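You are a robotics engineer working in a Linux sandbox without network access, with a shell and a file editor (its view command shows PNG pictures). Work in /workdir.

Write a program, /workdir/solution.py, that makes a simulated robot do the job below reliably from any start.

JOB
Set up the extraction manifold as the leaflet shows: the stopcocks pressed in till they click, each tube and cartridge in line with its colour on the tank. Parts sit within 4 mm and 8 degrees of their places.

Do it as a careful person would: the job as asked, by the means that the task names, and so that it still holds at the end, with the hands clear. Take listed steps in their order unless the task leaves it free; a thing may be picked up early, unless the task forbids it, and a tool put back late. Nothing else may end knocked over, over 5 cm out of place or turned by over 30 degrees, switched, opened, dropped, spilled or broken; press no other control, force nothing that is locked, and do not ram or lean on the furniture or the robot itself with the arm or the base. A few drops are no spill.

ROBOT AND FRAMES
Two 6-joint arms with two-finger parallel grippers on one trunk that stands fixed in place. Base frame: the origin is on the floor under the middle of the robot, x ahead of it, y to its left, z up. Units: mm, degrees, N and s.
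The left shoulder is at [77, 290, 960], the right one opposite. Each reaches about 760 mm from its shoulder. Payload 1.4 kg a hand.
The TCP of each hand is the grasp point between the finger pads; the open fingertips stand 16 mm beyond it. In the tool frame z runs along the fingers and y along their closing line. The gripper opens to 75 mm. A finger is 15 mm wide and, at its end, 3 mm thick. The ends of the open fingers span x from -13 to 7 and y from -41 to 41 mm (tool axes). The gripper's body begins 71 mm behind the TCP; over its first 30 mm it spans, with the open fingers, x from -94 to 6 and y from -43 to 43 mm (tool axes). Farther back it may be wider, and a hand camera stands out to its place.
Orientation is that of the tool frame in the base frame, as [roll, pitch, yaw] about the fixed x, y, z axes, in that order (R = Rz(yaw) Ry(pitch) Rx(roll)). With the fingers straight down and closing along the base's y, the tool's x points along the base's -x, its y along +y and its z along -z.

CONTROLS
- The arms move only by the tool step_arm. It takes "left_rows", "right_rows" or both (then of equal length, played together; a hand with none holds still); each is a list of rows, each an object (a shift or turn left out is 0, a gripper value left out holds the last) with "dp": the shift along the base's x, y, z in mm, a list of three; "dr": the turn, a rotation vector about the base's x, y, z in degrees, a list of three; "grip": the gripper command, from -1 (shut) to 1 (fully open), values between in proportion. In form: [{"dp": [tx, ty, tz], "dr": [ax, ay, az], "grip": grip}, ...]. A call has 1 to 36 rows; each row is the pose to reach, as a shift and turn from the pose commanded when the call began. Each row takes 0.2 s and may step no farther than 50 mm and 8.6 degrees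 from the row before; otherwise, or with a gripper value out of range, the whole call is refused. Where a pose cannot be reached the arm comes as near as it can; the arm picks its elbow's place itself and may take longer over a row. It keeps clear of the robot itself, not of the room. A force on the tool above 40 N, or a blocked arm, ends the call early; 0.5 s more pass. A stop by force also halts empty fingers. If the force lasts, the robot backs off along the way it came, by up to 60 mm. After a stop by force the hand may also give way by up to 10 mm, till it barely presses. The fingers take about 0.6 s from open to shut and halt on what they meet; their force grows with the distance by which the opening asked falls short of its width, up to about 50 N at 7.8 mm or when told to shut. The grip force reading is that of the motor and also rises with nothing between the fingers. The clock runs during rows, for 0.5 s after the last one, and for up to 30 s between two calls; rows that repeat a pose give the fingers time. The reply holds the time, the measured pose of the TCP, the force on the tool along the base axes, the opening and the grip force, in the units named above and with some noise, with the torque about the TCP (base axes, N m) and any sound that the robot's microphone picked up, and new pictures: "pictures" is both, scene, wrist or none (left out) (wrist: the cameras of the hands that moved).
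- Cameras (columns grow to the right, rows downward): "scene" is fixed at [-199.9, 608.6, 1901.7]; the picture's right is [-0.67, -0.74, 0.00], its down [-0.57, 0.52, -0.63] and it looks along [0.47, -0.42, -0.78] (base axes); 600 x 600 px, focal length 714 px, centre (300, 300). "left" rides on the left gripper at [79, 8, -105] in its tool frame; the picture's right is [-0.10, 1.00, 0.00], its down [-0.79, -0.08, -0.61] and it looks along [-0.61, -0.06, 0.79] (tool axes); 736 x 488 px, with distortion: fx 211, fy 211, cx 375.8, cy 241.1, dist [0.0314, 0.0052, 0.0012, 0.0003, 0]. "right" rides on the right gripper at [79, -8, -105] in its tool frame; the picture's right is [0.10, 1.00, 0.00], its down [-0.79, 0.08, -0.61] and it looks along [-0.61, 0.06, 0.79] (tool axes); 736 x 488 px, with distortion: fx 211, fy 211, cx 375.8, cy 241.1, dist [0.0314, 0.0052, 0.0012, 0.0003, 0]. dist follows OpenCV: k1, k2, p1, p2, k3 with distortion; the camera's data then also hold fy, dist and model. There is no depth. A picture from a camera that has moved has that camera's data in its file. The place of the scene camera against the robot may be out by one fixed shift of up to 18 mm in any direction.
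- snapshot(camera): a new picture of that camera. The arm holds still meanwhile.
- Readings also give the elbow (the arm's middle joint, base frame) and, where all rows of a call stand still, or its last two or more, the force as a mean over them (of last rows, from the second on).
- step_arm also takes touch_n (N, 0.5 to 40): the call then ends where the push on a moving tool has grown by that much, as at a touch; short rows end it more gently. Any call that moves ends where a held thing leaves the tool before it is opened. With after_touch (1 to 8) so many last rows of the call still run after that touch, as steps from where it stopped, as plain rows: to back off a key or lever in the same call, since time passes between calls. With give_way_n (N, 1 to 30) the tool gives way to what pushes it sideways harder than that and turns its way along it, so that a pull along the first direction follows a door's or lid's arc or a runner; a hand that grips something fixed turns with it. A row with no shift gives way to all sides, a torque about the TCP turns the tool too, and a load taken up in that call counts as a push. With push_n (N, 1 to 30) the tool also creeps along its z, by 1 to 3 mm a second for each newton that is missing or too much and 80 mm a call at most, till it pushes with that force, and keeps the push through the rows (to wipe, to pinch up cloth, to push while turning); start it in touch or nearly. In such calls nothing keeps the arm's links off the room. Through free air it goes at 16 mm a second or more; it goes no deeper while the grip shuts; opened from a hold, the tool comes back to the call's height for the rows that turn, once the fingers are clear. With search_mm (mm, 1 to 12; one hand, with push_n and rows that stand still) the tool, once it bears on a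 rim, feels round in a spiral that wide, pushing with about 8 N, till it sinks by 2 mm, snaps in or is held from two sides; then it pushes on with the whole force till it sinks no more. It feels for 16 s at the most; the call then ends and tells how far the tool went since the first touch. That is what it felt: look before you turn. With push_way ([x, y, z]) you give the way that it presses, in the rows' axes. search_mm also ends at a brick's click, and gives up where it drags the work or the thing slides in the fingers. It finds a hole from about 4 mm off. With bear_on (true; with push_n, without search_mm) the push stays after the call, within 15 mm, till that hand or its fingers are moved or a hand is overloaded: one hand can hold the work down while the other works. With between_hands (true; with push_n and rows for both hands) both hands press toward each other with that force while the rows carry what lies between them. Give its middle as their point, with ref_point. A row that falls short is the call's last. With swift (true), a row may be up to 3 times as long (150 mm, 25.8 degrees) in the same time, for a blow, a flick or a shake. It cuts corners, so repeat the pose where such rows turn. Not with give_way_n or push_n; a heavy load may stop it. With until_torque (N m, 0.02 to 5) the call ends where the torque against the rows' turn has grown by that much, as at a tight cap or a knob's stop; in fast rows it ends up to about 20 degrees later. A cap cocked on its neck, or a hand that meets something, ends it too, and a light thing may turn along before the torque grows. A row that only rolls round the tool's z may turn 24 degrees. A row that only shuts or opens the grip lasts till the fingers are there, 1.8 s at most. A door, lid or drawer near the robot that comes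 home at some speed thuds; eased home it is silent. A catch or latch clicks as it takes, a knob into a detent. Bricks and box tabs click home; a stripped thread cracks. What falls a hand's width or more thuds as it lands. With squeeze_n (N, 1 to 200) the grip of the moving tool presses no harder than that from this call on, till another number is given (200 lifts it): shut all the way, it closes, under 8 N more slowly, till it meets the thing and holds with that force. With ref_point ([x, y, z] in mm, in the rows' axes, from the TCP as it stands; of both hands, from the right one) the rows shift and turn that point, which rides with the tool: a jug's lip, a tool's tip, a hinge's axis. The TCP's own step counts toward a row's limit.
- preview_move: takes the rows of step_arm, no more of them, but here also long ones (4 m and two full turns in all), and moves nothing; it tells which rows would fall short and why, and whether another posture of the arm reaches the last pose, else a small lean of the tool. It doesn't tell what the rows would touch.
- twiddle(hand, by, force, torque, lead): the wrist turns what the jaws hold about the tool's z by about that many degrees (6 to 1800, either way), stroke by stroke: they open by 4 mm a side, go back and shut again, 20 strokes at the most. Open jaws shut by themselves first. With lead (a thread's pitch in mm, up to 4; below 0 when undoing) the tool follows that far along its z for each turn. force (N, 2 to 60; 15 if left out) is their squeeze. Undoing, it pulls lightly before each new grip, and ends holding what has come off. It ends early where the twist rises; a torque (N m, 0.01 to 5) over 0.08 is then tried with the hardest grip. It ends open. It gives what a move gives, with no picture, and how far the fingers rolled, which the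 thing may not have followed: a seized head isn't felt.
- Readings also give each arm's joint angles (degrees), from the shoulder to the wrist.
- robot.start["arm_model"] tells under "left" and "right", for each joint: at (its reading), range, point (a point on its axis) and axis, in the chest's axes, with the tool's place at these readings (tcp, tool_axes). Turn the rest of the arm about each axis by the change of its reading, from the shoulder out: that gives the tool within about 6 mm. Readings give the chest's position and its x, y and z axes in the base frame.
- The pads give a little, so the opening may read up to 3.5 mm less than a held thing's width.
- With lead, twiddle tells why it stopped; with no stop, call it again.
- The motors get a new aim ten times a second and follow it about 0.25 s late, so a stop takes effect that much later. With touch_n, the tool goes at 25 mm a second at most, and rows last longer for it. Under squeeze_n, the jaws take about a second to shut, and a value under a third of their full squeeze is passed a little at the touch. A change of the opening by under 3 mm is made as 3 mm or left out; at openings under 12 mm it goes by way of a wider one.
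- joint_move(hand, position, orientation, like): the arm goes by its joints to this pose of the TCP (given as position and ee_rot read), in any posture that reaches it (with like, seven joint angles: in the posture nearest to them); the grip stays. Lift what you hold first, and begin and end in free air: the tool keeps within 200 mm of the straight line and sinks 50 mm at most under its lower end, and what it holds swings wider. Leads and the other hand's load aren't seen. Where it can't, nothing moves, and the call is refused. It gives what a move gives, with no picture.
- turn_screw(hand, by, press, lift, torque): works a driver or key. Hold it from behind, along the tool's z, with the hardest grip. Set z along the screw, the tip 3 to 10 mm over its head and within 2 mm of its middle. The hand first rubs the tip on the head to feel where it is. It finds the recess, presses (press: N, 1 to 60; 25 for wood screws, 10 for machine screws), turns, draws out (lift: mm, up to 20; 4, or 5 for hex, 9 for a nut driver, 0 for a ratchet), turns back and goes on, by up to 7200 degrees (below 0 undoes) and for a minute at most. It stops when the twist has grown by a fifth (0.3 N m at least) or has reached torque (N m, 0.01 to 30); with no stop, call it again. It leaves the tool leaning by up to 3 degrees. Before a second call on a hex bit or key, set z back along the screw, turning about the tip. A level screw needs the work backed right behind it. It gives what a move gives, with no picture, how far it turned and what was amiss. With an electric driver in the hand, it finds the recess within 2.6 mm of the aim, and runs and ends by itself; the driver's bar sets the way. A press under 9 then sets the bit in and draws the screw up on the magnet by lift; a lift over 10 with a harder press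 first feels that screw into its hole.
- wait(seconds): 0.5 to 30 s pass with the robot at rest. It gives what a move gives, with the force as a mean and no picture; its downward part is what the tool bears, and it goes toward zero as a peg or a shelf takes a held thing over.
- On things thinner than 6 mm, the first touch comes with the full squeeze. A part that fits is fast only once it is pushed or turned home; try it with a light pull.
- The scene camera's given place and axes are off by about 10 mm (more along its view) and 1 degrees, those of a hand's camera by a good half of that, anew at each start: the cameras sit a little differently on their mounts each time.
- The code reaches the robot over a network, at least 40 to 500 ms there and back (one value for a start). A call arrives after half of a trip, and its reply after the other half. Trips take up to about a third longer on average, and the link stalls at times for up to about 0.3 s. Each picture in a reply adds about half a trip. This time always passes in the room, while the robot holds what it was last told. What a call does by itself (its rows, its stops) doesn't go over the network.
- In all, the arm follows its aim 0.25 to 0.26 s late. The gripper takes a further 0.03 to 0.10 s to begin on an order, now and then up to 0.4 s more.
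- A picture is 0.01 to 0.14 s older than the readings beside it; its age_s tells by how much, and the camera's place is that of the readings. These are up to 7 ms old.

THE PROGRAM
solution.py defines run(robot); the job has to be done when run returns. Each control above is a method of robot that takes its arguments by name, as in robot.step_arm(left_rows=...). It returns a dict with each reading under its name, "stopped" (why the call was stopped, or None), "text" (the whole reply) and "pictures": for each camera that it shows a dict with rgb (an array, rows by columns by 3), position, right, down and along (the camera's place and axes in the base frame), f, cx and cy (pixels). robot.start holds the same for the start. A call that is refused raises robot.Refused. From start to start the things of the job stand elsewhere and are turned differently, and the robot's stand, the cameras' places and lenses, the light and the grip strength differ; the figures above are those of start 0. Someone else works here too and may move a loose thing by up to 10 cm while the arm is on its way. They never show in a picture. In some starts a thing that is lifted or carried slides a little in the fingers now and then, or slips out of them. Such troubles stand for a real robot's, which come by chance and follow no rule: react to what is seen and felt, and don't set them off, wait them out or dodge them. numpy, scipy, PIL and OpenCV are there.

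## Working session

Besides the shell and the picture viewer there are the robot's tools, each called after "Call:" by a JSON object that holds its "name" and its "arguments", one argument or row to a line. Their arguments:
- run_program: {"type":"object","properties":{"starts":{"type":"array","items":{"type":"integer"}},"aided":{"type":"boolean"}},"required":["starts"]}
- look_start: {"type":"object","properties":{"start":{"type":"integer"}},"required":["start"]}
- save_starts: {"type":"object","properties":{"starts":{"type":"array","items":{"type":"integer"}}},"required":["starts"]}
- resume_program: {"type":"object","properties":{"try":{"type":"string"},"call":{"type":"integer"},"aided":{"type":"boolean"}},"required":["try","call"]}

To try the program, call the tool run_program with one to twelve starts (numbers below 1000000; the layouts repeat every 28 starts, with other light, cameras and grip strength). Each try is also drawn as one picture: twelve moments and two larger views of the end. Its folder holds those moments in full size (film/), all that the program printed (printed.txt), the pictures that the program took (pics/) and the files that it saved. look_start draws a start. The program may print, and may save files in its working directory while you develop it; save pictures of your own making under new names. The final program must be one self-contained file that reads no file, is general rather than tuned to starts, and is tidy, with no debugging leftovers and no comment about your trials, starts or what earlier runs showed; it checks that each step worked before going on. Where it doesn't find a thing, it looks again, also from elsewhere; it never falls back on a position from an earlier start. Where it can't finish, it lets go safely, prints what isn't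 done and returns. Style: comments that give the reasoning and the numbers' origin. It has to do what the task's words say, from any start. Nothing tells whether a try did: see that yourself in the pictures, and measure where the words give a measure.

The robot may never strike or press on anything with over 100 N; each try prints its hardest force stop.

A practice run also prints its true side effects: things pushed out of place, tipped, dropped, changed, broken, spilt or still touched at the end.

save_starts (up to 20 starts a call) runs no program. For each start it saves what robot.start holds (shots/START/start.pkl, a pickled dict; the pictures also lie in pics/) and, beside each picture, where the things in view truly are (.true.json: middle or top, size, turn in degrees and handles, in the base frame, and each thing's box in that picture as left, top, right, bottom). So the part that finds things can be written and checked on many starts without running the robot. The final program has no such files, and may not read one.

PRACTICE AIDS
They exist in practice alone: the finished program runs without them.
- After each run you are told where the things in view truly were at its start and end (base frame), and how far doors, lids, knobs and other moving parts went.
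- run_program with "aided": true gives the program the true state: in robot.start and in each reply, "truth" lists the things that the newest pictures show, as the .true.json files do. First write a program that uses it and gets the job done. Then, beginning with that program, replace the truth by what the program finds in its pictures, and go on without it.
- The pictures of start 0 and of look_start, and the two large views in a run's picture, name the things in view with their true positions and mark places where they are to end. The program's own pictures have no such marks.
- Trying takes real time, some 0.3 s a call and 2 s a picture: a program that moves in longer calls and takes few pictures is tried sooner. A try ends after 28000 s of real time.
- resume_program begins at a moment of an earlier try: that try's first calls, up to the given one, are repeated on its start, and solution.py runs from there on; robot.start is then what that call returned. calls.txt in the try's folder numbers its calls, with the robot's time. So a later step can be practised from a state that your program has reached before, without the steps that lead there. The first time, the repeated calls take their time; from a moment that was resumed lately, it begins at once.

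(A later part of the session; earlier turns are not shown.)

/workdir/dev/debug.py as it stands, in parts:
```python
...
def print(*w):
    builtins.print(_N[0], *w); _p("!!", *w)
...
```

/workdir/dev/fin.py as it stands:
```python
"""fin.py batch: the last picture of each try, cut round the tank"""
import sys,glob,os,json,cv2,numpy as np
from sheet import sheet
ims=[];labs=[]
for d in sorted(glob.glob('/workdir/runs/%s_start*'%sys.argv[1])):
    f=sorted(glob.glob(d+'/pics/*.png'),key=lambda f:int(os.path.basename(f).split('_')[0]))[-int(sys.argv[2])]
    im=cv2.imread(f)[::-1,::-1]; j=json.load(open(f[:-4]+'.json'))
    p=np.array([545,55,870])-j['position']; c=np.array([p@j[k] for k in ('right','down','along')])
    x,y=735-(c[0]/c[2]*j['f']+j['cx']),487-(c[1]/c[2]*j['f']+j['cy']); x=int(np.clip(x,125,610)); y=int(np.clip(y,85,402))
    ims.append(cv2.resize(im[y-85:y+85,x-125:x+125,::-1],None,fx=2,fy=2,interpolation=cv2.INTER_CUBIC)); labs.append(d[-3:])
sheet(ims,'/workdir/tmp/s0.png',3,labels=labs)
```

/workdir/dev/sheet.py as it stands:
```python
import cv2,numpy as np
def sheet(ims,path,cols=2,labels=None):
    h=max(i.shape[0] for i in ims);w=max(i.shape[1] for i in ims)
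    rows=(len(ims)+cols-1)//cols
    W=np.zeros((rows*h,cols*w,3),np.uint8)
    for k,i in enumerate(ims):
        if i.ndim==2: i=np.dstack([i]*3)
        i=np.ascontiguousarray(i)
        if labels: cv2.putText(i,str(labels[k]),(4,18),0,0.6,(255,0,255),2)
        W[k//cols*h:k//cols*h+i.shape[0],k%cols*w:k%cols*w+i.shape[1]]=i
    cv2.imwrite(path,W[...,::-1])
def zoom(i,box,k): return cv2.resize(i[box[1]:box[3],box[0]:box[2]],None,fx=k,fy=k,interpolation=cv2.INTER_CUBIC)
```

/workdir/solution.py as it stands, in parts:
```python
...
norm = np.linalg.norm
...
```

Call:
{"name": "run_program", "arguments": {
  "starts": [236,237,238,239,240,241,242,243,244,245,246,247]
}}

```text
start 236: the program ran to its end; ended at 1697 s after 1059 calls; force stops 0; side effects: none; picture: runs/038_start236/film.png
truly, at the start (base frame, mm): manifold tank middle [548.0, 64.0, 802.0], turned -90.0 degrees; manifold rack middle [542.0, -272.0, 803.0], turned -93.0 degrees; manifold lid middle [410.0, 370.0, 780.0], turned -90.0 degrees; collection tube middle [535.0, 311.0, 798.0], turned -90.0 degrees; collection tube middle [535.0, 431.0, 798.0], turned -90.0 degrees; collection tube middle [534.0, 471.0, 798.0], turned -90.0 degrees; collection tube middle [535.0, 351.0, 798.0], turned -90.0 degrees; collection tube middle [535.0, 271.0, 798.0], turned -90.0 degrees; collection tube middle [535.0, 391.0, 798.0], turned -90.0 degrees; extraction cartridge middle [434.0, -245.0, 785.0], turned -93.0 degrees; extraction cartridge middle [427.0, -365.0, 785.0], turned -93.0 degrees; extraction cartridge middle [431.0, -285.0, 785.0], turned -93.0 degrees; extraction cartridge middle [438.0, -166.0, 785.0], turned -93.0 degrees; extraction cartridge middle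 [436.0, -205.0, 785.0], turned -93.0 degrees; extraction cartridge middle [429.0, -325.0, 785.0], turned -93.0 degrees; stopcock middle [369.0, -162.0, 768.0], turned -93.0 degrees
truly, at the end (base frame, mm): manifold tank middle [548.0, 64.0, 802.0], turned -90.0 degrees; manifold rack middle [562.0, 75.0, 803.0], turned -90.0 degrees; manifold lid middle [562.0, 76.0, 869.0], turned -90.0 degrees; collection tube middle [561.0, 140.0, 804.0], turned -99.0 degrees; collection tube middle [561.0, 170.0, 804.0], turned -99.0 degrees; collection tube middle [563.0, 109.0, 804.0], turned -127.0 degrees; collection tube middle [563.0, 42.0, 804.0], turned -122.0 degrees; collection tube middle [564.0, -18.0, 804.0], turned -150.0 degrees; collection tube middle [563.0, 12.0, 804.0], turned -112.0 degrees; extraction cartridge middle [561.0, 170.0, 937.0], turned -37.0 degrees; extraction cartridge middle [562.0, 140.0, 937.0], turned -51.0 degrees; extraction cartridge middle [562.0, 110.0, 937.0], turned -41.0 degrees; extraction cartridge middle [562.0, 41.0, 937.0], turned -79.0 degrees; extraction cartridge middle [562.0, -19.0, 937.0], turned -40.0 degrees; extraction cartridge middle [562.0, 12.0, 937.0], turned -19.0 degrees; stopcock middle [557.0, 169.0, 892.0], turned -89.0 degrees

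start 237: the program ran to its end; ended at 1747 s after 1021 calls; force stops 0; side effects: none; picture: runs/038_start237/film.png
truly, at the start (base frame, mm): manifold tank middle [510.0, 45.0, 802.0], turned -81.0 degrees; manifold rack middle [558.0, -259.0, 803.0], turned -78.0 degrees; manifold lid middle [419.0, 366.0, 780.0], turned -91.0 degrees; collection tube middle [543.0, 304.0, 798.0], turned -91.0 degrees; collection tube middle [545.0, 424.0, 798.0], turned -91.0 degrees; collection tube middle [546.0, 464.0, 798.0], turned -91.0 degrees; collection tube middle [544.0, 344.0, 798.0], turned -91.0 degrees; collection tube middle [542.0, 264.0, 798.0], turned -91.0 degrees; collection tube middle [544.0, 384.0, 798.0], turned -91.0 degrees; extraction cartridge middle [446.0, -262.0, 785.0], turned -78.0 degrees; extraction cartridge middle [471.0, -380.0, 785.0], turned -78.0 degrees; extraction cartridge middle [454.0, -301.0, 785.0], turned -78.0 degrees; extraction cartridge middle [430.0, -184.0, 785.0], turned -78.0 degrees; extraction cartridge middle [438.0, -223.0, 785.0], turned -78.0 degrees; extraction cartridge middle [463.0, -340.0, 785.0], turned -78.0 degrees; stopcock middle [362.0, -198.0, 768.0], turned -78.0 degrees
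truly, at the end (base frame, mm): manifold tank middle [510.0, 45.0, 802.0], turned -81.0 degrees; manifold rack middle [520.0, 58.0, 803.0], turned -81.0 degrees; manifold lid middle [522.0, 58.0, 869.0], turned -81.0 degrees; collection tube middle [510.0, 121.0, 804.0], turned -92.0 degrees; collection tube middle [505.0, 150.0, 804.0], turned -91.0 degrees; collection tube middle [515.0, 92.0, 804.0], turned -122.0 degrees; collection tube middle [525.0, 24.0, 804.0], turned -103.0 degrees; collection tube middle [534.0, -35.0, 804.0], turned -171.0 degrees; collection tube middle [529.0, -5.0, 804.0], turned -134.0 degrees; extraction cartridge middle [508.0, 152.0, 937.0], turned -30.0 degrees; extraction cartridge middle [512.0, 121.0, 937.0], turned 0.0 degrees; extraction cartridge middle [528.0, 25.0, 937.0], turned -41.0 degrees; extraction cartridge middle [517.0, 92.0, 937.0], turned -29.0 degrees; extraction cartridge middle [532.0, -5.0, 937.0], turned -21.0 degrees; extraction cartridge middle [536.0, -34.0, 937.0], turned -54.0 degrees; stopcock middle [504.0, 151.0, 892.0], turned -81.0 degrees

start 238: the program ran to its end; ended at 1732 s after 1065 calls; force stops 0; side effects: none; picture: runs/038_start238/film.png
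truly, at the start (base frame, mm): manifold tank middle [522.0, 55.0, 802.0], turned -108.0 degrees; manifold rack middle [595.0, -240.0, 803.0], turned -86.0 degrees; manifold lid middle [471.0, 378.0, 780.0], turned -95.0 degrees; collection tube middle [590.0, 307.0, 798.0], turned -95.0 degrees; collection tube middle [601.0, 427.0, 798.0], turned -95.0 degrees; collection tube middle [604.0, 467.0, 798.0], turned -95.0 degrees; collection tube middle [593.0, 347.0, 798.0], turned -95.0 degrees; collection tube middle [586.0, 268.0, 798.0], turned -95.0 degrees; collection tube middle [597.0, 387.0, 798.0], turned -95.0 degrees; extraction cartridge middle [484.0, -228.0, 785.0], turned -86.0 degrees; extraction cartridge middle [492.0, -348.0, 785.0], turned -86.0 degrees; extraction cartridge middle [486.0, -268.0, 785.0], turned -86.0 degrees; extraction cartridge middle [478.0, -148.0, 785.0], turned -86.0 degrees; extraction cartridge middle [481.0, -188.0, 785.0], turned -86.0 degrees; extraction cartridge middle [489.0, -308.0, 785.0], turned -86.0 degrees; stopcock middle [409.0, -153.0, 768.0], turned -86.0 degrees
truly, at the end (base frame, mm): manifold tank middle [522.0, 55.0, 802.0], turned -108.0 degrees; manifold rack middle [540.0, 62.0, 803.0], turned -108.0 degrees; manifold lid middle [540.0, 62.0, 869.0], turned -108.0 degrees; collection tube middle [559.0, 123.0, 804.0], turned -117.0 degrees; collection tube middle [569.0, 152.0, 804.0], turned -117.0 degrees; collection tube middle [551.0, 95.0, 804.0], turned -134.0 degrees; collection tube middle [529.0, 31.0, 804.0], turned -128.0 degrees; collection tube middle [512.0, -28.0, 804.0], turned -168.0 degrees; collection tube middle [521.0, 2.0, 804.0], turned -129.0 degrees; extraction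 cartridge middle [568.0, 152.0, 937.0], turned -57.0 degrees; extraction cartridge middle [559.0, 123.0, 937.0], turned -23.0 degrees; extraction cartridge middle [550.0, 95.0, 937.0], turned -56.0 degrees; extraction cartridge middle [530.0, 30.0, 937.0], turned -78.0 degrees; extraction cartridge middle [511.0, -27.0, 937.0], turned -48.0 degrees; extraction cartridge middle [520.0, 1.0, 937.0], turned -29.0 degrees; stopcock middle [564.0, 153.0, 892.0], turned -107.0 degrees
Setback: the lid has slipped out of the fingers

start 239: the program ran to its end; ended at 1984 s after 1111 calls; force stops 0; side effects: none; picture: runs/038_start239/film.png
truly, at the start (base frame, mm): manifold tank middle [551.0, 28.0, 802.0], turned -92.0 degrees; manifold rack middle [566.0, -255.0, 803.0], turned -82.0 degrees; manifold lid middle [403.0, 375.0, 780.0], turned -96.0 degrees; collection tube middle [521.0, 302.0, 798.0], turned -96.0 degrees; collection tube middle [533.0, 422.0, 798.0], turned -96.0 degrees; collection tube middle [537.0, 462.0, 798.0], turned -96.0 degrees; collection tube middle [525.0, 342.0, 798.0], turned -96.0 degrees; collection tube middle [517.0, 263.0, 798.0], turned -96.0 degrees; collection tube middle [529.0, 382.0, 798.0], turned -96.0 degrees; extraction cartridge middle [454.0, -250.0, 785.0], turned -82.0 degrees; extraction cartridge middle [470.0, -369.0, 785.0], turned -82.0 degrees; extraction cartridge middle [460.0, -289.0, 785.0], turned -82.0 degrees; extraction cartridge middle [444.0, -170.0, 785.0], turned -82.0 degrees; extraction cartridge middle [449.0, -210.0, 785.0], turned -82.0 degrees; extraction cartridge middle [465.0, -329.0, 785.0], turned -82.0 degrees; stopcock middle [376.0, -179.0, 768.0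], turned -82.0 degrees
truly, at the end (base frame, mm): manifold tank middle [551.0, 29.0, 802.0], turned -92.0 degrees; manifold rack middle [566.0, 39.0, 803.0], turned -92.0 degrees; manifold lid middle [564.0, 39.0, 869.0], turned -92.0 degrees; collection tube middle [569.0, 103.0, 804.0], turned -113.0 degrees; collection tube middle [569.0, 133.0, 804.0], turned -102.0 degrees; collection tube middle [568.0, 73.0, 804.0], turned -122.0 degrees; collection tube middle [564.0, 5.0, 804.0], turned -113.0 degrees; collection tube middle [563.0, -55.0, 804.0], turned -153.0 degrees; collection tube middle [564.0, -24.0, 804.0], turned -122.0 degrees; extraction cartridge middle [567.0, 133.0, 937.0], turned -54.0 degrees; extraction cartridge middle [566.0, 102.0, 937.0], turned -12.0 degrees; extraction cartridge middle [565.0, 73.0, 937.0], turned -10.0 degrees; extraction cartridge middle [563.0, 5.0, 937.0], turned -72.0 degrees; extraction cartridge middle [563.0, -26.0, 937.0], turned -32.0 degrees; extraction cartridge middle [562.0, -55.0, 937.0], turned -12.0 degrees; stopcock middle [563.0, 133.0, 892.0], turned -92.0 degrees
Setback: the stopcock has not clicked

start 240: the program ran to its end; ended at 2048 s after 1180 calls; force stops 0; side effects: none; picture: runs/038_start240/film.png
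truly, at the start (base frame, mm): manifold tank middle [541.0, 50.0, 802.0], turned -71.0 degrees; manifold rack middle [558.0, -268.0, 803.0], turned -84.0 degrees; manifold lid middle [416.0, 358.0, 780.0], turned -86.0 degrees; collection tube middle [545.0, 307.0, 798.0], turned -86.0 degrees; collection tube middle [537.0, 426.0, 798.0], turned -86.0 degrees; collection tube middle [534.0, 466.0, 798.0], turned -86.0 degrees; collection tube middle [542.0, 347.0, 798.0], turned -86.0 degrees; collection tube middle [548.0, 267.0, 798.0], turned -86.0 degrees; collection tube middle [539.0, 386.0, 798.0], turned -86.0 degrees; extraction cartridge middle [447.0, -261.0, 785.0], turned -84.0 degrees; extraction cartridge middle [460.0, -380.0, 785.0], turned -84.0 degrees; extraction cartridge middle [451.0, -300.0, 785.0], turned -84.0 degrees; extraction cartridge middle [438.0, -181.0, 785.0], turned -84.0 degrees; extraction cartridge middle [442.0, -221.0, 785.0], turned -84.0 degrees; extraction cartridge middle [456.0, -340.0, 785.0], turned -84.0 degrees; stopcock middle [370.0, -189.0, 768.0], turned -84.0 degrees
truly, at the end (base frame, mm): manifold tank middle [540.0, 50.0, 802.0], turned -71.0 degrees; manifold rack middle [549.0, 64.0, 803.0], turned -72.0 degrees; manifold lid middle [548.0, 63.0, 869.0], turned -71.0 degrees; collection tube middle [530.0, 125.0, 804.0], turned -132.0 degrees; collection tube middle [521.0, 154.0, 804.0], turned -159.0 degrees; collection tube middle [539.0, 97.0, 804.0], turned -132.0 degrees; collection tube middle [561.0, 32.0, 804.0], turned -143.0 degrees; collection tube middle [569.0, 3.0, 804.0], turned -135.0 degrees; collection tube middle [578.0, -25.0, 804.0], turned -174.0 degrees; extraction cartridge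 middle [518.0, 152.0, 937.0], turned -42.0 degrees; extraction cartridge middle [528.0, 124.0, 937.0], turned 10.0 degrees; extraction cartridge middle [559.0, 31.0, 937.0], turned -44.0 degrees; extraction cartridge middle [538.0, 96.0, 937.0], turned -87.0 degrees; extraction cartridge middle [569.0, 3.0, 937.0], turned -70.0 degrees; extraction cartridge middle [578.0, -26.0, 937.0], turned -51.0 degrees; stopcock middle [515.0, 151.0, 892.0], turned -72.0 degrees
Setback: the stopcock has not clicked

start 241: the program ran to its end; ended at 1932 s after 1149 calls; force stops 0; side effects: none; picture: runs/038_start241/film.png
truly, at the start (base frame, mm): manifold tank middle [537.0, 59.0, 802.0], turned -96.0 degrees; manifold rack middle [595.0, -287.0, 803.0], turned -97.0 degrees; manifold lid middle [457.0, 368.0, 780.0], turned -90.0 degrees; collection tube middle [581.0, 307.0, 798.0], turned -90.0 degrees; collection tube middle [582.0, 427.0, 798.0], turned -90.0 degrees; collection tube middle [583.0, 467.0, 798.0], turned -90.0 degrees; collection tube middle [582.0, 347.0, 798.0], turned -90.0 degrees; collection tube middle [581.0, 267.0, 798.0], turned -90.0 degrees; collection tube middle [582.0, 387.0, 798.0], turned -90.0 degrees; extraction cartridge middle [488.0, -254.0, 785.0], turned -97.0 degrees; extraction cartridge middle [474.0, -373.0, 785.0], turned -97.0 degrees; extraction cartridge middle [483.0, -294.0, 785.0], turned -97.0 degrees; extraction cartridge middle [497.0, -175.0, 785.0], turned -97.0 degrees; extraction cartridge middle [493.0, -214.0, 785.0], turned -97.0 degrees; extraction cartridge middle [478.0, -334.0, 785.0], turned -97.0 degrees; stopcock middle [429.0, -167.0, 768.0], turned -97.0 degrees
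truly, at the end (base frame, mm): manifold tank middle [537.0, 59.0, 802.0], turned -96.0 degrees; manifold rack middle [551.0, 68.0, 803.0], turned -96.0 degrees; manifold lid middle [552.0, 70.0, 869.0], turned -97.0 degrees; collection tube middle [557.0, 132.0, 804.0], turned -105.0 degrees; collection tube middle [560.0, 161.0, 804.0], turned -96.0 degrees; collection tube middle [553.0, 101.0, 804.0], turned -124.0 degrees; collection tube middle [547.0, 35.0, 804.0], turned -116.0 degrees; collection tube middle [542.0, -26.0, 804.0], turned -156.0 degrees; collection tube middle [545.0, 4.0, 804.0], turned -104.0 degrees; extraction cartridge middle [559.0, 134.0, 937.0], turned -37.0 degrees; extraction cartridge middle [562.0, 163.0, 937.0], turned -46.0 degrees; extraction cartridge middle [556.0, 104.0, 937.0], turned -37.0 degrees; extraction cartridge middle [548.0, 36.0, 937.0], turned -78.0 degrees; extraction cartridge middle [540.0, -24.0, 937.0], turned -46.0 degrees; extraction cartridge middle [544.0, 6.0, 937.0], turned -28.0 degrees; stopcock middle [559.0, 164.0, 892.0], turned -97.0 degrees
Setback: the stopcock sits 1.4 mm and 10.6 degrees off

start 242: the program ran to its end; ended at 1933 s after 1204 calls; force stops 0; side effects: none; picture: runs/038_start242/film.png
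truly, at the start (base frame, mm): manifold tank middle [551.0, 31.0, 802.0], turned -93.0 degrees; manifold rack middle [551.0, -266.0, 803.0], turned -91.0 degrees; manifold lid middle [404.0, 375.0, 780.0], turned -93.0 degrees; collection tube middle [526.0, 309.0, 798.0], turned -93.0 degrees; collection tube middle [532.0, 429.0, 798.0], turned -93.0 degrees; collection tube middle [534.0, 469.0, 798.0], turned -93.0 degrees; collection tube middle [528.0, 349.0, 798.0], turned -93.0 degrees; collection tube middle [524.0, 269.0, 798.0], turned -93.0 degrees; collection tube middle [530.0, 389.0, 798.0], turned -93.0 degrees; extraction cartridge middle [442.0, -244.0, 785.0], turned -91.0 degrees; extraction cartridge middle [440.0, -364.0, 785.0], turned -91.0 degrees; extraction cartridge middle [441.0, -284.0, 785.0], turned -91.0 degrees; extraction cartridge middle [443.0, -164.0, 785.0], turned -91.0 degrees; extraction cartridge middle [442.0, -204.0, 785.0], turned -91.0 degrees; extraction cartridge middle [441.0, -324.0, 785.0], turned -91.0 degrees; stopcock middle [374.0, -164.0, 768.0], turned -91.0 degrees
truly, at the end (base frame, mm): manifold tank middle [551.0, 31.0, 802.0], turned -93.0 degrees; manifold rack middle [566.0, 40.0, 803.0], turned -93.0 degrees; manifold lid middle [564.0, 40.0, 869.0], turned -93.0 degrees; collection tube middle [569.0, 103.0, 804.0], turned -103.0 degrees; collection tube middle [570.0, 133.0, 804.0], turned -102.0 degrees; collection tube middle [568.0, 74.0, 804.0], turned -133.0 degrees; collection tube middle [564.0, 7.0, 804.0], turned -114.0 degrees; collection tube middle [560.0, -54.0, 804.0], turned -153.0 degrees; collection tube middle [562.0, -24.0, 804.0], turned -119.0 degrees; extraction cartridge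 middle [569.0, 134.0, 937.0], turned -63.0 degrees; extraction cartridge middle [567.0, 104.0, 937.0], turned -4.0 degrees; extraction cartridge middle [566.0, 74.0, 937.0], turned -32.0 degrees; extraction cartridge middle [562.0, 6.0, 937.0], turned -82.0 degrees; extraction cartridge middle [559.0, -53.0, 937.0], turned -34.0 degrees; extraction cartridge middle [560.0, -24.0, 937.0], turned -45.0 degrees; stopcock middle [565.0, 134.0, 892.0], turned -93.0 degrees
Setback: the stopcock sits 1.3 mm and 11.3 degrees off
Setback: the stopcock has not clicked

start 243: the program ran to its end; ended at 2090 s after 1073 calls; force stops 0; side effects: none; picture: runs/038_start243/film.png
truly, at the start (base frame, mm): manifold tank middle [506.0, 39.0, 802.0], turned -93.0 degrees; manifold rack middle [557.0, -271.0, 803.0], turned -88.0 degrees; manifold lid middle [417.0, 356.0, 780.0], turned -85.0 degrees; collection tube middle [547.0, 308.0, 798.0], turned -85.0 degrees; collection tube middle [536.0, 428.0, 798.0], turned -85.0 degrees; collection tube middle [532.0, 467.0, 798.0], turned -85.0 degrees; collection tube middle [544.0, 348.0, 798.0], turned -85.0 degrees; collection tube middle [551.0, 268.0, 798.0], turned -85.0 degrees; collection tube middle [540.0, 388.0, 798.0], turned -85.0 degrees; extraction cartridge middle [446.0, -254.0, 785.0], turned -88.0 degrees; extraction cartridge middle [450.0, -374.0, 785.0], turned -88.0 degrees; extraction cartridge middle [448.0, -294.0, 785.0], turned -88.0 degrees; extraction cartridge middle [444.0, -174.0, 785.0], turned -88.0 degrees; extraction cartridge middle [445.0, -214.0, 785.0], turned -88.0 degrees; extraction cartridge middle [449.0, -334.0, 785.0], turned -88.0 degrees; stopcock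 middle [375.0, -176.0, 768.0], turned -88.0 degrees
truly, at the end (base frame, mm): manifold tank middle [505.0, 39.0, 802.0], turned -93.0 degrees; manifold rack middle [519.0, 49.0, 803.0], turned -93.0 degrees; manifold lid middle [520.0, 49.0, 869.0], turned -93.0 degrees; collection tube middle [522.0, 113.0, 804.0], turned -103.0 degrees; collection tube middle [524.0, 142.0, 804.0], turned -94.0 degrees; collection tube middle [521.0, 82.0, 804.0], turned -124.0 degrees; collection tube middle [518.0, 14.0, 804.0], turned -113.0 degrees; collection tube middle [516.0, -16.0, 804.0], turned -91.0 degrees; collection tube middle [516.0, -45.0, 804.0], turned 177.0 degrees; extraction cartridge middle [525.0, 143.0, 937.0], turned -56.0 degrees; extraction cartridge middle [523.0, 113.0, 937.0], turned -22.0 degrees; extraction cartridge middle [522.0, 83.0, 937.0], turned -23.0 degrees; extraction cartridge middle [518.0, 15.0, 937.0], turned -74.0 degrees; extraction cartridge middle [515.0, -45.0, 937.0], turned -33.0 degrees; extraction cartridge middle [516.0, -15.0, 937.0], turned -23.0 degrees; stopcock middle [521.0, 143.0, 892.0], turned -94.0 degrees

start 244: the program ran to its end; ended at 1785 s after 1050 calls; force stops 0; side effects: none; picture: runs/038_start244/film.png
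truly, at the start (base frame, mm): manifold tank middle [551.0, 49.0, 802.0], turned -114.0 degrees; manifold rack middle [548.0, -282.0, 803.0], turned -97.0 degrees; manifold lid middle [416.0, 359.0, 780.0], turned -86.0 degrees; collection tube middle [545.0, 308.0, 798.0], turned -86.0 degrees; collection tube middle [537.0, 427.0, 798.0], turned -86.0 degrees; collection tube middle [534.0, 467.0, 798.0], turned -86.0 degrees; collection tube middle [542.0, 347.0, 798.0], turned -86.0 degrees; collection tube middle [547.0, 268.0, 798.0], turned -86.0 degrees; collection tube middle [539.0, 387.0, 798.0], turned -86.0 degrees; extraction cartridge middle [441.0, -249.0, 785.0], turned -97.0 degrees; extraction cartridge middle [428.0, -368.0, 785.0], turned -97.0 degrees; extraction cartridge middle [437.0, -289.0, 785.0], turned -97.0 degrees; extraction cartridge middle [451.0, -170.0, 785.0], turned -97.0 degrees; extraction cartridge middle [446.0, -209.0, 785.0], turned -97.0 degrees; extraction cartridge middle [432.0, -328.0, 785.0], turned -97.0 degrees; stopcock middle [382.0, -162.0, 768.0], turned -97.0 degrees
truly, at the end (base frame, mm): manifold tank middle [551.0, 49.0, 802.0], turned -114.0 degrees; manifold rack middle [568.0, 54.0, 803.0], turned -113.0 degrees; manifold lid middle [567.0, 53.0, 869.0], turned -114.0 degrees; collection tube middle [594.0, 112.0, 804.0], turned -114.0 degrees; collection tube middle [605.0, 140.0, 804.0], turned -115.0 degrees; collection tube middle [581.0, 85.0, 804.0], turned -132.0 degrees; collection tube middle [555.0, 23.0, 804.0], turned -124.0 degrees; collection tube middle [543.0, -4.0, 804.0], turned -112.0 degrees; collection tube middle [531.0, -32.0, 804.0], turned -130.0 degrees; extraction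 cartridge middle [605.0, 140.0, 937.0], turned -53.0 degrees; extraction cartridge middle [593.0, 112.0, 937.0], turned -43.0 degrees; extraction cartridge middle [581.0, 84.0, 937.0], turned -52.0 degrees; extraction cartridge middle [554.0, 22.0, 937.0], turned -76.0 degrees; extraction cartridge middle [530.0, -33.0, 937.0], turned -67.0 degrees; extraction cartridge middle [542.0, -5.0, 937.0], turned -45.0 degrees; stopcock middle [601.0, 141.0, 892.0], turned -113.0 degrees

start 245: the program ran to its end; ended at 2028 s after 1149 calls; force stops 0; side effects: none; picture: runs/038_start245/film.png
truly, at the start (base frame, mm): manifold tank middle [507.0, 6.0, 802.0], turned -78.0 degrees; manifold rack middle [604.0, -312.0, 803.0], turned -90.0 degrees; manifold lid middle [461.0, 317.0, 780.0], turned -90.0 degrees; collection tube middle [586.0, 257.0, 798.0], turned -90.0 degrees; collection tube middle [586.0, 377.0, 798.0], turned -90.0 degrees; collection tube middle [586.0, 417.0, 798.0], turned -90.0 degrees; collection tube middle [586.0, 297.0, 798.0], turned -90.0 degrees; collection tube middle [586.0, 217.0, 798.0], turned -90.0 degrees; collection tube middle [586.0, 337.0, 798.0], turned -90.0 degrees; extraction cartridge middle [494.0, -292.0, 785.0], turned -90.0 degrees; extraction cartridge middle [493.0, -412.0, 785.0], turned -90.0 degrees; extraction cartridge middle [494.0, -332.0, 785.0], turned -90.0 degrees; extraction cartridge middle [494.0, -212.0, 785.0], turned -90.0 degrees; extraction cartridge middle [494.0, -252.0, 785.0], turned -90.0 degrees; extraction cartridge middle [494.0, -372.0, 785.0], turned -90.0 degrees; stopcock middle [425.0, -212.0, 768.0], turned -90.0 degrees
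truly, at the end (base frame, mm): manifold tank middle [507.0, 6.0, 802.0], turned -78.0 degrees; manifold rack middle [519.0, 20.0, 803.0], turned -78.0 degrees; manifold lid middle [518.0, 20.0, 869.0], turned -78.0 degrees; collection tube middle [506.0, 83.0, 804.0], turned -128.0 degrees; collection tube middle [498.0, 111.0, 804.0], turned -179.0 degrees; collection tube middle [512.0, 53.0, 804.0], turned -128.0 degrees; collection tube middle [527.0, -14.0, 804.0], turned -137.0 degrees; collection tube middle [533.0, -43.0, 804.0], turned -127.0 degrees; collection tube middle [540.0, -72.0, 804.0], turned -168.0 degrees; extraction cartridge middle [499.0, 112.0, 937.0], turned -47.0 degrees; extraction cartridge middle [505.0, 82.0, 937.0], turned -8.0 degrees; extraction cartridge middle [511.0, 52.0, 937.0], turned -18.0 degrees; extraction cartridge middle [526.0, -14.0, 937.0], turned -68.0 degrees; extraction cartridge middle [532.0, -43.0, 937.0], turned -78.0 degrees; extraction cartridge middle [539.0, -72.0, 937.0], turned -58.0 degrees; stopcock middle [501.0, 81.0, 892.0], turned -78.0 degrees
Setback: the stopcock has not clicked
Setback: the stopcock has not clicked

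start 246: the program ran to its end; ended at 2010 s after 1069 calls; force stops 0; side effects: none; picture: runs/038_start246/film.png
truly, at the start (base frame, mm): manifold tank middle [516.0, 57.0, 802.0], turned -90.0 degrees; manifold rack middle [622.0, -242.0, 803.0], turned -89.0 degrees; manifold lid middle [461.0, 376.0, 780.0], turned -94.0 degrees; collection tube middle [582.0, 307.0, 798.0], turned -94.0 degrees; collection tube middle [590.0, 427.0, 798.0], turned -94.0 degrees; collection tube middle [593.0, 467.0, 798.0], turned -94.0 degrees; collection tube middle [585.0, 347.0, 798.0], turned -94.0 degrees; collection tube middle [579.0, 267.0, 798.0], turned -94.0 degrees; collection tube middle [588.0, 387.0, 798.0], turned -94.0 degrees; extraction cartridge middle [512.0, -225.0, 785.0], turned -89.0 degrees; extraction cartridge middle [514.0, -345.0, 785.0], turned -89.0 degrees; extraction cartridge middle [513.0, -265.0, 785.0], turned -89.0 degrees; extraction cartridge middle [510.0, -145.0, 785.0], turned -89.0 degrees; extraction cartridge middle [511.0, -185.0, 785.0], turned -89.0 degrees; extraction cartridge middle [514.0, -305.0, 785.0], turned -89.0 degrees; stopcock middle [441.0, -146.0, 768.0], turned -89.0 degrees
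truly, at the end (base frame, mm): manifold tank middle [516.0, 57.0, 802.0], turned -90.0 degrees; manifold rack middle [530.0, 67.0, 803.0], turned -90.0 degrees; manifold lid middle [529.0, 70.0, 869.0], turned -90.0 degrees; collection tube middle [529.0, 131.0, 804.0], turned -110.0 degrees; collection tube middle [530.0, 161.0, 804.0], turned -99.0 degrees; collection tube middle [530.0, 100.0, 804.0], turned -130.0 degrees; collection tube middle [530.0, 33.0, 804.0], turned -122.0 degrees; collection tube middle [531.0, -27.0, 804.0], turned 180.0 degrees; collection tube middle [530.0, 3.0, 804.0], turned -131.0 degrees; extraction cartridge middle [529.0, 133.0, 937.0], turned -31.0 degrees; extraction cartridge middle [529.0, 163.0, 937.0], turned -29.0 degrees; extraction cartridge middle [529.0, 103.0, 937.0], turned -19.0 degrees; extraction cartridge middle [530.0, 35.0, 937.0], turned -71.0 degrees; extraction cartridge middle [530.0, -25.0, 937.0], turned -31.0 degrees; extraction cartridge middle [530.0, 6.0, 937.0], turned -21.0 degrees; stopcock middle [525.0, 164.0, 892.0], turned -91.0 degrees
Setback: the lid is not where it should be

start 247: the program ran to its end; ended at 1819 s after 1094 calls; force stops 0; side effects: none; picture: runs/038_start247/film.png
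truly, at the start (base frame, mm): manifold tank middle [518.0, 36.0, 802.0], turned -77.0 degrees; manifold rack middle [598.0, -273.0, 803.0], turned -89.0 degrees; manifold lid middle [463.0, 375.0, 780.0], turned -97.0 degrees; collection tube middle [580.0, 300.0, 798.0], turned -97.0 degrees; collection tube middle [594.0, 420.0, 798.0], turned -97.0 degrees; collection tube middle [599.0, 459.0, 798.0], turned -97.0 degrees; collection tube middle [584.0, 340.0, 798.0], turned -97.0 degrees; collection tube middle [575.0, 261.0, 798.0], turned -97.0 degrees; collection tube middle [589.0, 380.0, 798.0], turned -97.0 degrees; extraction cartridge middle [488.0, -256.0, 785.0], turned -89.0 degrees; extraction cartridge middle [491.0, -376.0, 785.0], turned -89.0 degrees; extraction cartridge middle [489.0, -296.0, 785.0], turned -89.0 degrees; extraction cartridge middle [486.0, -176.0, 785.0], turned -89.0 degrees; extraction cartridge middle [487.0, -216.0, 785.0], turned -89.0 degrees; extraction cartridge middle [490.0, -336.0, 785.0], turned -89.0 degrees; stopcock middle [417.0, -178.0, 768.0], turned -89.0 degrees
truly, at the end (base frame, mm): manifold tank middle [518.0, 35.0, 802.0], turned -77.0 degrees; manifold rack middle [528.0, 48.0, 803.0], turned -77.0 degrees; manifold lid middle [528.0, 50.0, 869.0], turned -77.0 degrees; collection tube middle [514.0, 110.0, 804.0], turned -138.0 degrees; collection tube middle [507.0, 140.0, 804.0], turned -87.0 degrees; collection tube middle [521.0, 81.0, 804.0], turned -107.0 degrees; collection tube middle [536.0, 15.0, 804.0], turned -149.0 degrees; collection tube middle [550.0, -44.0, 804.0], turned -167.0 degrees; collection tube middle [543.0, -14.0, 804.0], turned -151.0 degrees; extraction cartridge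 middle [506.0, 141.0, 937.0], turned -47.0 degrees; extraction cartridge middle [513.0, 112.0, 937.0], turned 16.0 degrees; extraction cartridge middle [520.0, 83.0, 937.0], turned -17.0 degrees; extraction cartridge middle [535.0, 16.0, 937.0], turned -77.0 degrees; extraction cartridge middle [548.0, -42.0, 937.0], turned -104.0 degrees; extraction cartridge middle [542.0, -13.0, 937.0], turned -58.0 degrees; stopcock middle [503.0, 140.0, 892.0], turned -77.0 degrees
Setback: the stopcock has not clicked
```

```bash
cd /workdir; cmp solution.py tmp/solution_038.py && cmp solution.py runs/038_start236/solution.py && echo "solution.py is the tested build"; cat runs/038_start*/printed.txt | sort | uniq -c
cat > dev/t86.py <<'EOF'
"""true end places of batch 038 (copied from the reply) against their nominal places"""
import numpy as np
D={236:((548,64,-90),(562,75,-90),(562,76,-90),[(561,140),(561,170),(563,109),(563,42),(564,-18),(563,12)],[(561,170),(562,140),(562,110),(562,41),(562,-19),(562,12)],-89),
237:((510,45,-81),(520,58,-81),(522,58,-81),[(510,121),(505,150),(515,92),(525,24),(534,-35),(529,-5)],[(508,152),(512,121),(528,25),(517,92),(532,-5),(536,-34)],-81),
238:((522,55,-108),(540,62,-108),(540,62,-108),[(559,123),(569,152),(551,95),(529,31),(512,-28),(521,2)],[(568,152),(559,123),(550,95),(530,30),(511,-27),(520,1)],-107),
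239:((551,29,-92),(566,39,-92),(564,39,-92),[(569,103),(569,133),(568,73),(564,5),(563,-55),(564,-24)],[(567,133),(566,102),(565,73),(563,5),(563,-26),(562,-55)],-92),
240:((540,50,-71),(549,64,-72),(548,63,-71),[(530,125),(521,154),(539,97),(561,32),(569,3),(578,-25)],[(518,152),(528,124),(559,31),(538,96),(569,3),(578,-26)],-72),
241:((537,59,-96),(551,68,-96),(552,70,-97),[(557,132),(560,161),(553,101),(547,35),(542,-26),(545,4)],[(559,134),(562,163),(556,104),(548,36),(540,-24),(544,6)],-97),
242:((551,31,-93),(566,40,-93),(564,40,-93),[(569,103),(570,133),(568,74),(564,7),(560,-54),(562,-24)],[(569,134),(567,104),(566,74),(562,6),(559,-53),(560,-24)],-93),
243:((505,39,-93),(519,49,-93),(520,49,-93),[(522,113),(524,142),(521,82),(518,14),(516,-16),(516,-45)],[(525,143),(523,113),(522,83),(518,15),(515,-45),(516,-15)],-94),
244:((551,49,-114),(568,54,-113),(567,53,-114),[(594,112),(605,140),(581,85),(555,23),(543,-4),(531,-32)],[(605,140),(593,112),(581,84),(554,22),(530,-33),(542,-5)],-113),
245:((507,6,-78),(519,20,-78),(518,20,-78),[(506,83),(498,111),(512,53),(527,-14),(533,-43),(540,-72)],[(499,112),(505,82),(511,52),(526,-14),(532,-43),(539,-72)],-78),
246:((516,57,-90),(530,67,-90),(529,70,-90),[(529,131),(530,161),(530,100),(530,33),(531,-27),(530,3)],[(529,133),(529,163),(529,103),(530,35),(530,-25),(530,6)],-91),
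247:((518,35,-77),(528,48,-77),(528,50,-77),[(514,110),(507,140),(521,81),(536,15),(550,-44),(543,-14)],[(506,141),(513,112),(520,83),(535,16),(548,-42),(542,-13)],-77)}
P=np.array([-94,-64,-34,34,64,94.])
for s,(t,r,l,tu,ca,cock) in D.items():
    a=np.radians(t[2]); R=np.array([[np.cos(a),-np.sin(a)],[np.sin(a),np.cos(a)]]); c=np.array(t[:2])+R@(-11,12.5)
    loc=lambda p:(np.array(p,float)-c)@R; out=[]
    for g in (tu,ca):
        q=loc(g); k=np.abs(q[:,:1]-P).argmin(1)
        out.append('%.1f mm, colours %s'%(np.hypot(q[:,0]-P[k],q[:,1]).max(),'ok' if list(k//2)==[0,0,1,1,2,2] and len(set(k))==6 else 'WRONG'))
    print(s,'rack %.1f/%d'%(np.linalg.norm(loc(r[:2])),r[2]-t[2]),'lid %.1f/%d'%(np.linalg.norm(loc(l[:2])),l[2]-t[2]),'| tubes',out[0],'| cartridges',out[1],'| stopcock',cock-t[2])
EOF
python3 dev/t86.py; grep -n "^PORTS" solution.py; cd dev; python3 fin.py 038 1
```

```text
solution.py is the tested build
      1 Setback: the lid has slipped out of the fingers
      1 Setback: the lid is not where it should be
      6 Setback: the stopcock has not clicked
      1 Setback: the stopcock sits 1.3 mm and 11.3 degrees off
      1 Setback: the stopcock sits 1.4 mm and 10.6 degrees off
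236 rack 1.5/0 lid 1.8/0 | tubes 3.6 mm, colours ok | cartridges 1.8 mm, colours ok | stopcock 1
237 rack 0.7/0 lid 1.4/0 | tubes 1.7 mm, colours ok | cartridges 2.5 mm, colours ok | stopcock 0
238 rack 2.7/0 lid 2.7/0 | tubes 3.8 mm, colours ok | cartridges 3.3 mm, colours ok | stopcock 1
239 rack 2.2/0 lid 0.6/0 | tubes 3.0 mm, colours ok | cartridges 2.1 mm, colours ok | stopcock 0
240 rack 0.9/-1 lid 1.5/0 | tubes 3.4 mm, colours ok | cartridges 1.8 mm, colours ok | stopcock -1
241 rack 0.8/0 lid 2.0/-1 | tubes 1.8 mm, colours ok | cartridges 2.4 mm, colours ok | stopcock -1
242 rack 2.4/0 lid 1.3/0 | tubes 2.8 mm, colours ok | cartridges 1.6 mm, colours ok | stopcock 0
243 rack 1.0/0 lid 2.0/0 | tubes 2.9 mm, colours ok | cartridges 2.2 mm, colours ok | stopcock -1
244 rack 1.1/1 lid 1.0/0 | tubes 2.3 mm, colours ok | cartridges 1.7 mm, colours ok | stopcock 1
245 rack 2.2/0 lid 1.2/0 | tubes 3.6 mm, colours ok | cartridges 2.6 mm, colours ok | stopcock 0
246 rack 1.8/0 lid 2.1/0 | tubes 2.7 mm, colours ok | cartridges 2.5 mm, colours ok | stopcock -1
247 rack 0.6/0 lid 1.5/0 | tubes 1.5 mm, colours ok | cartridges 1.4 mm, colours ok | stopcock 0
345:PORTS = np.array([-94, -64, -34, 34, 64, 94.0])   # labels, rack holes and lid ports, along x
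```

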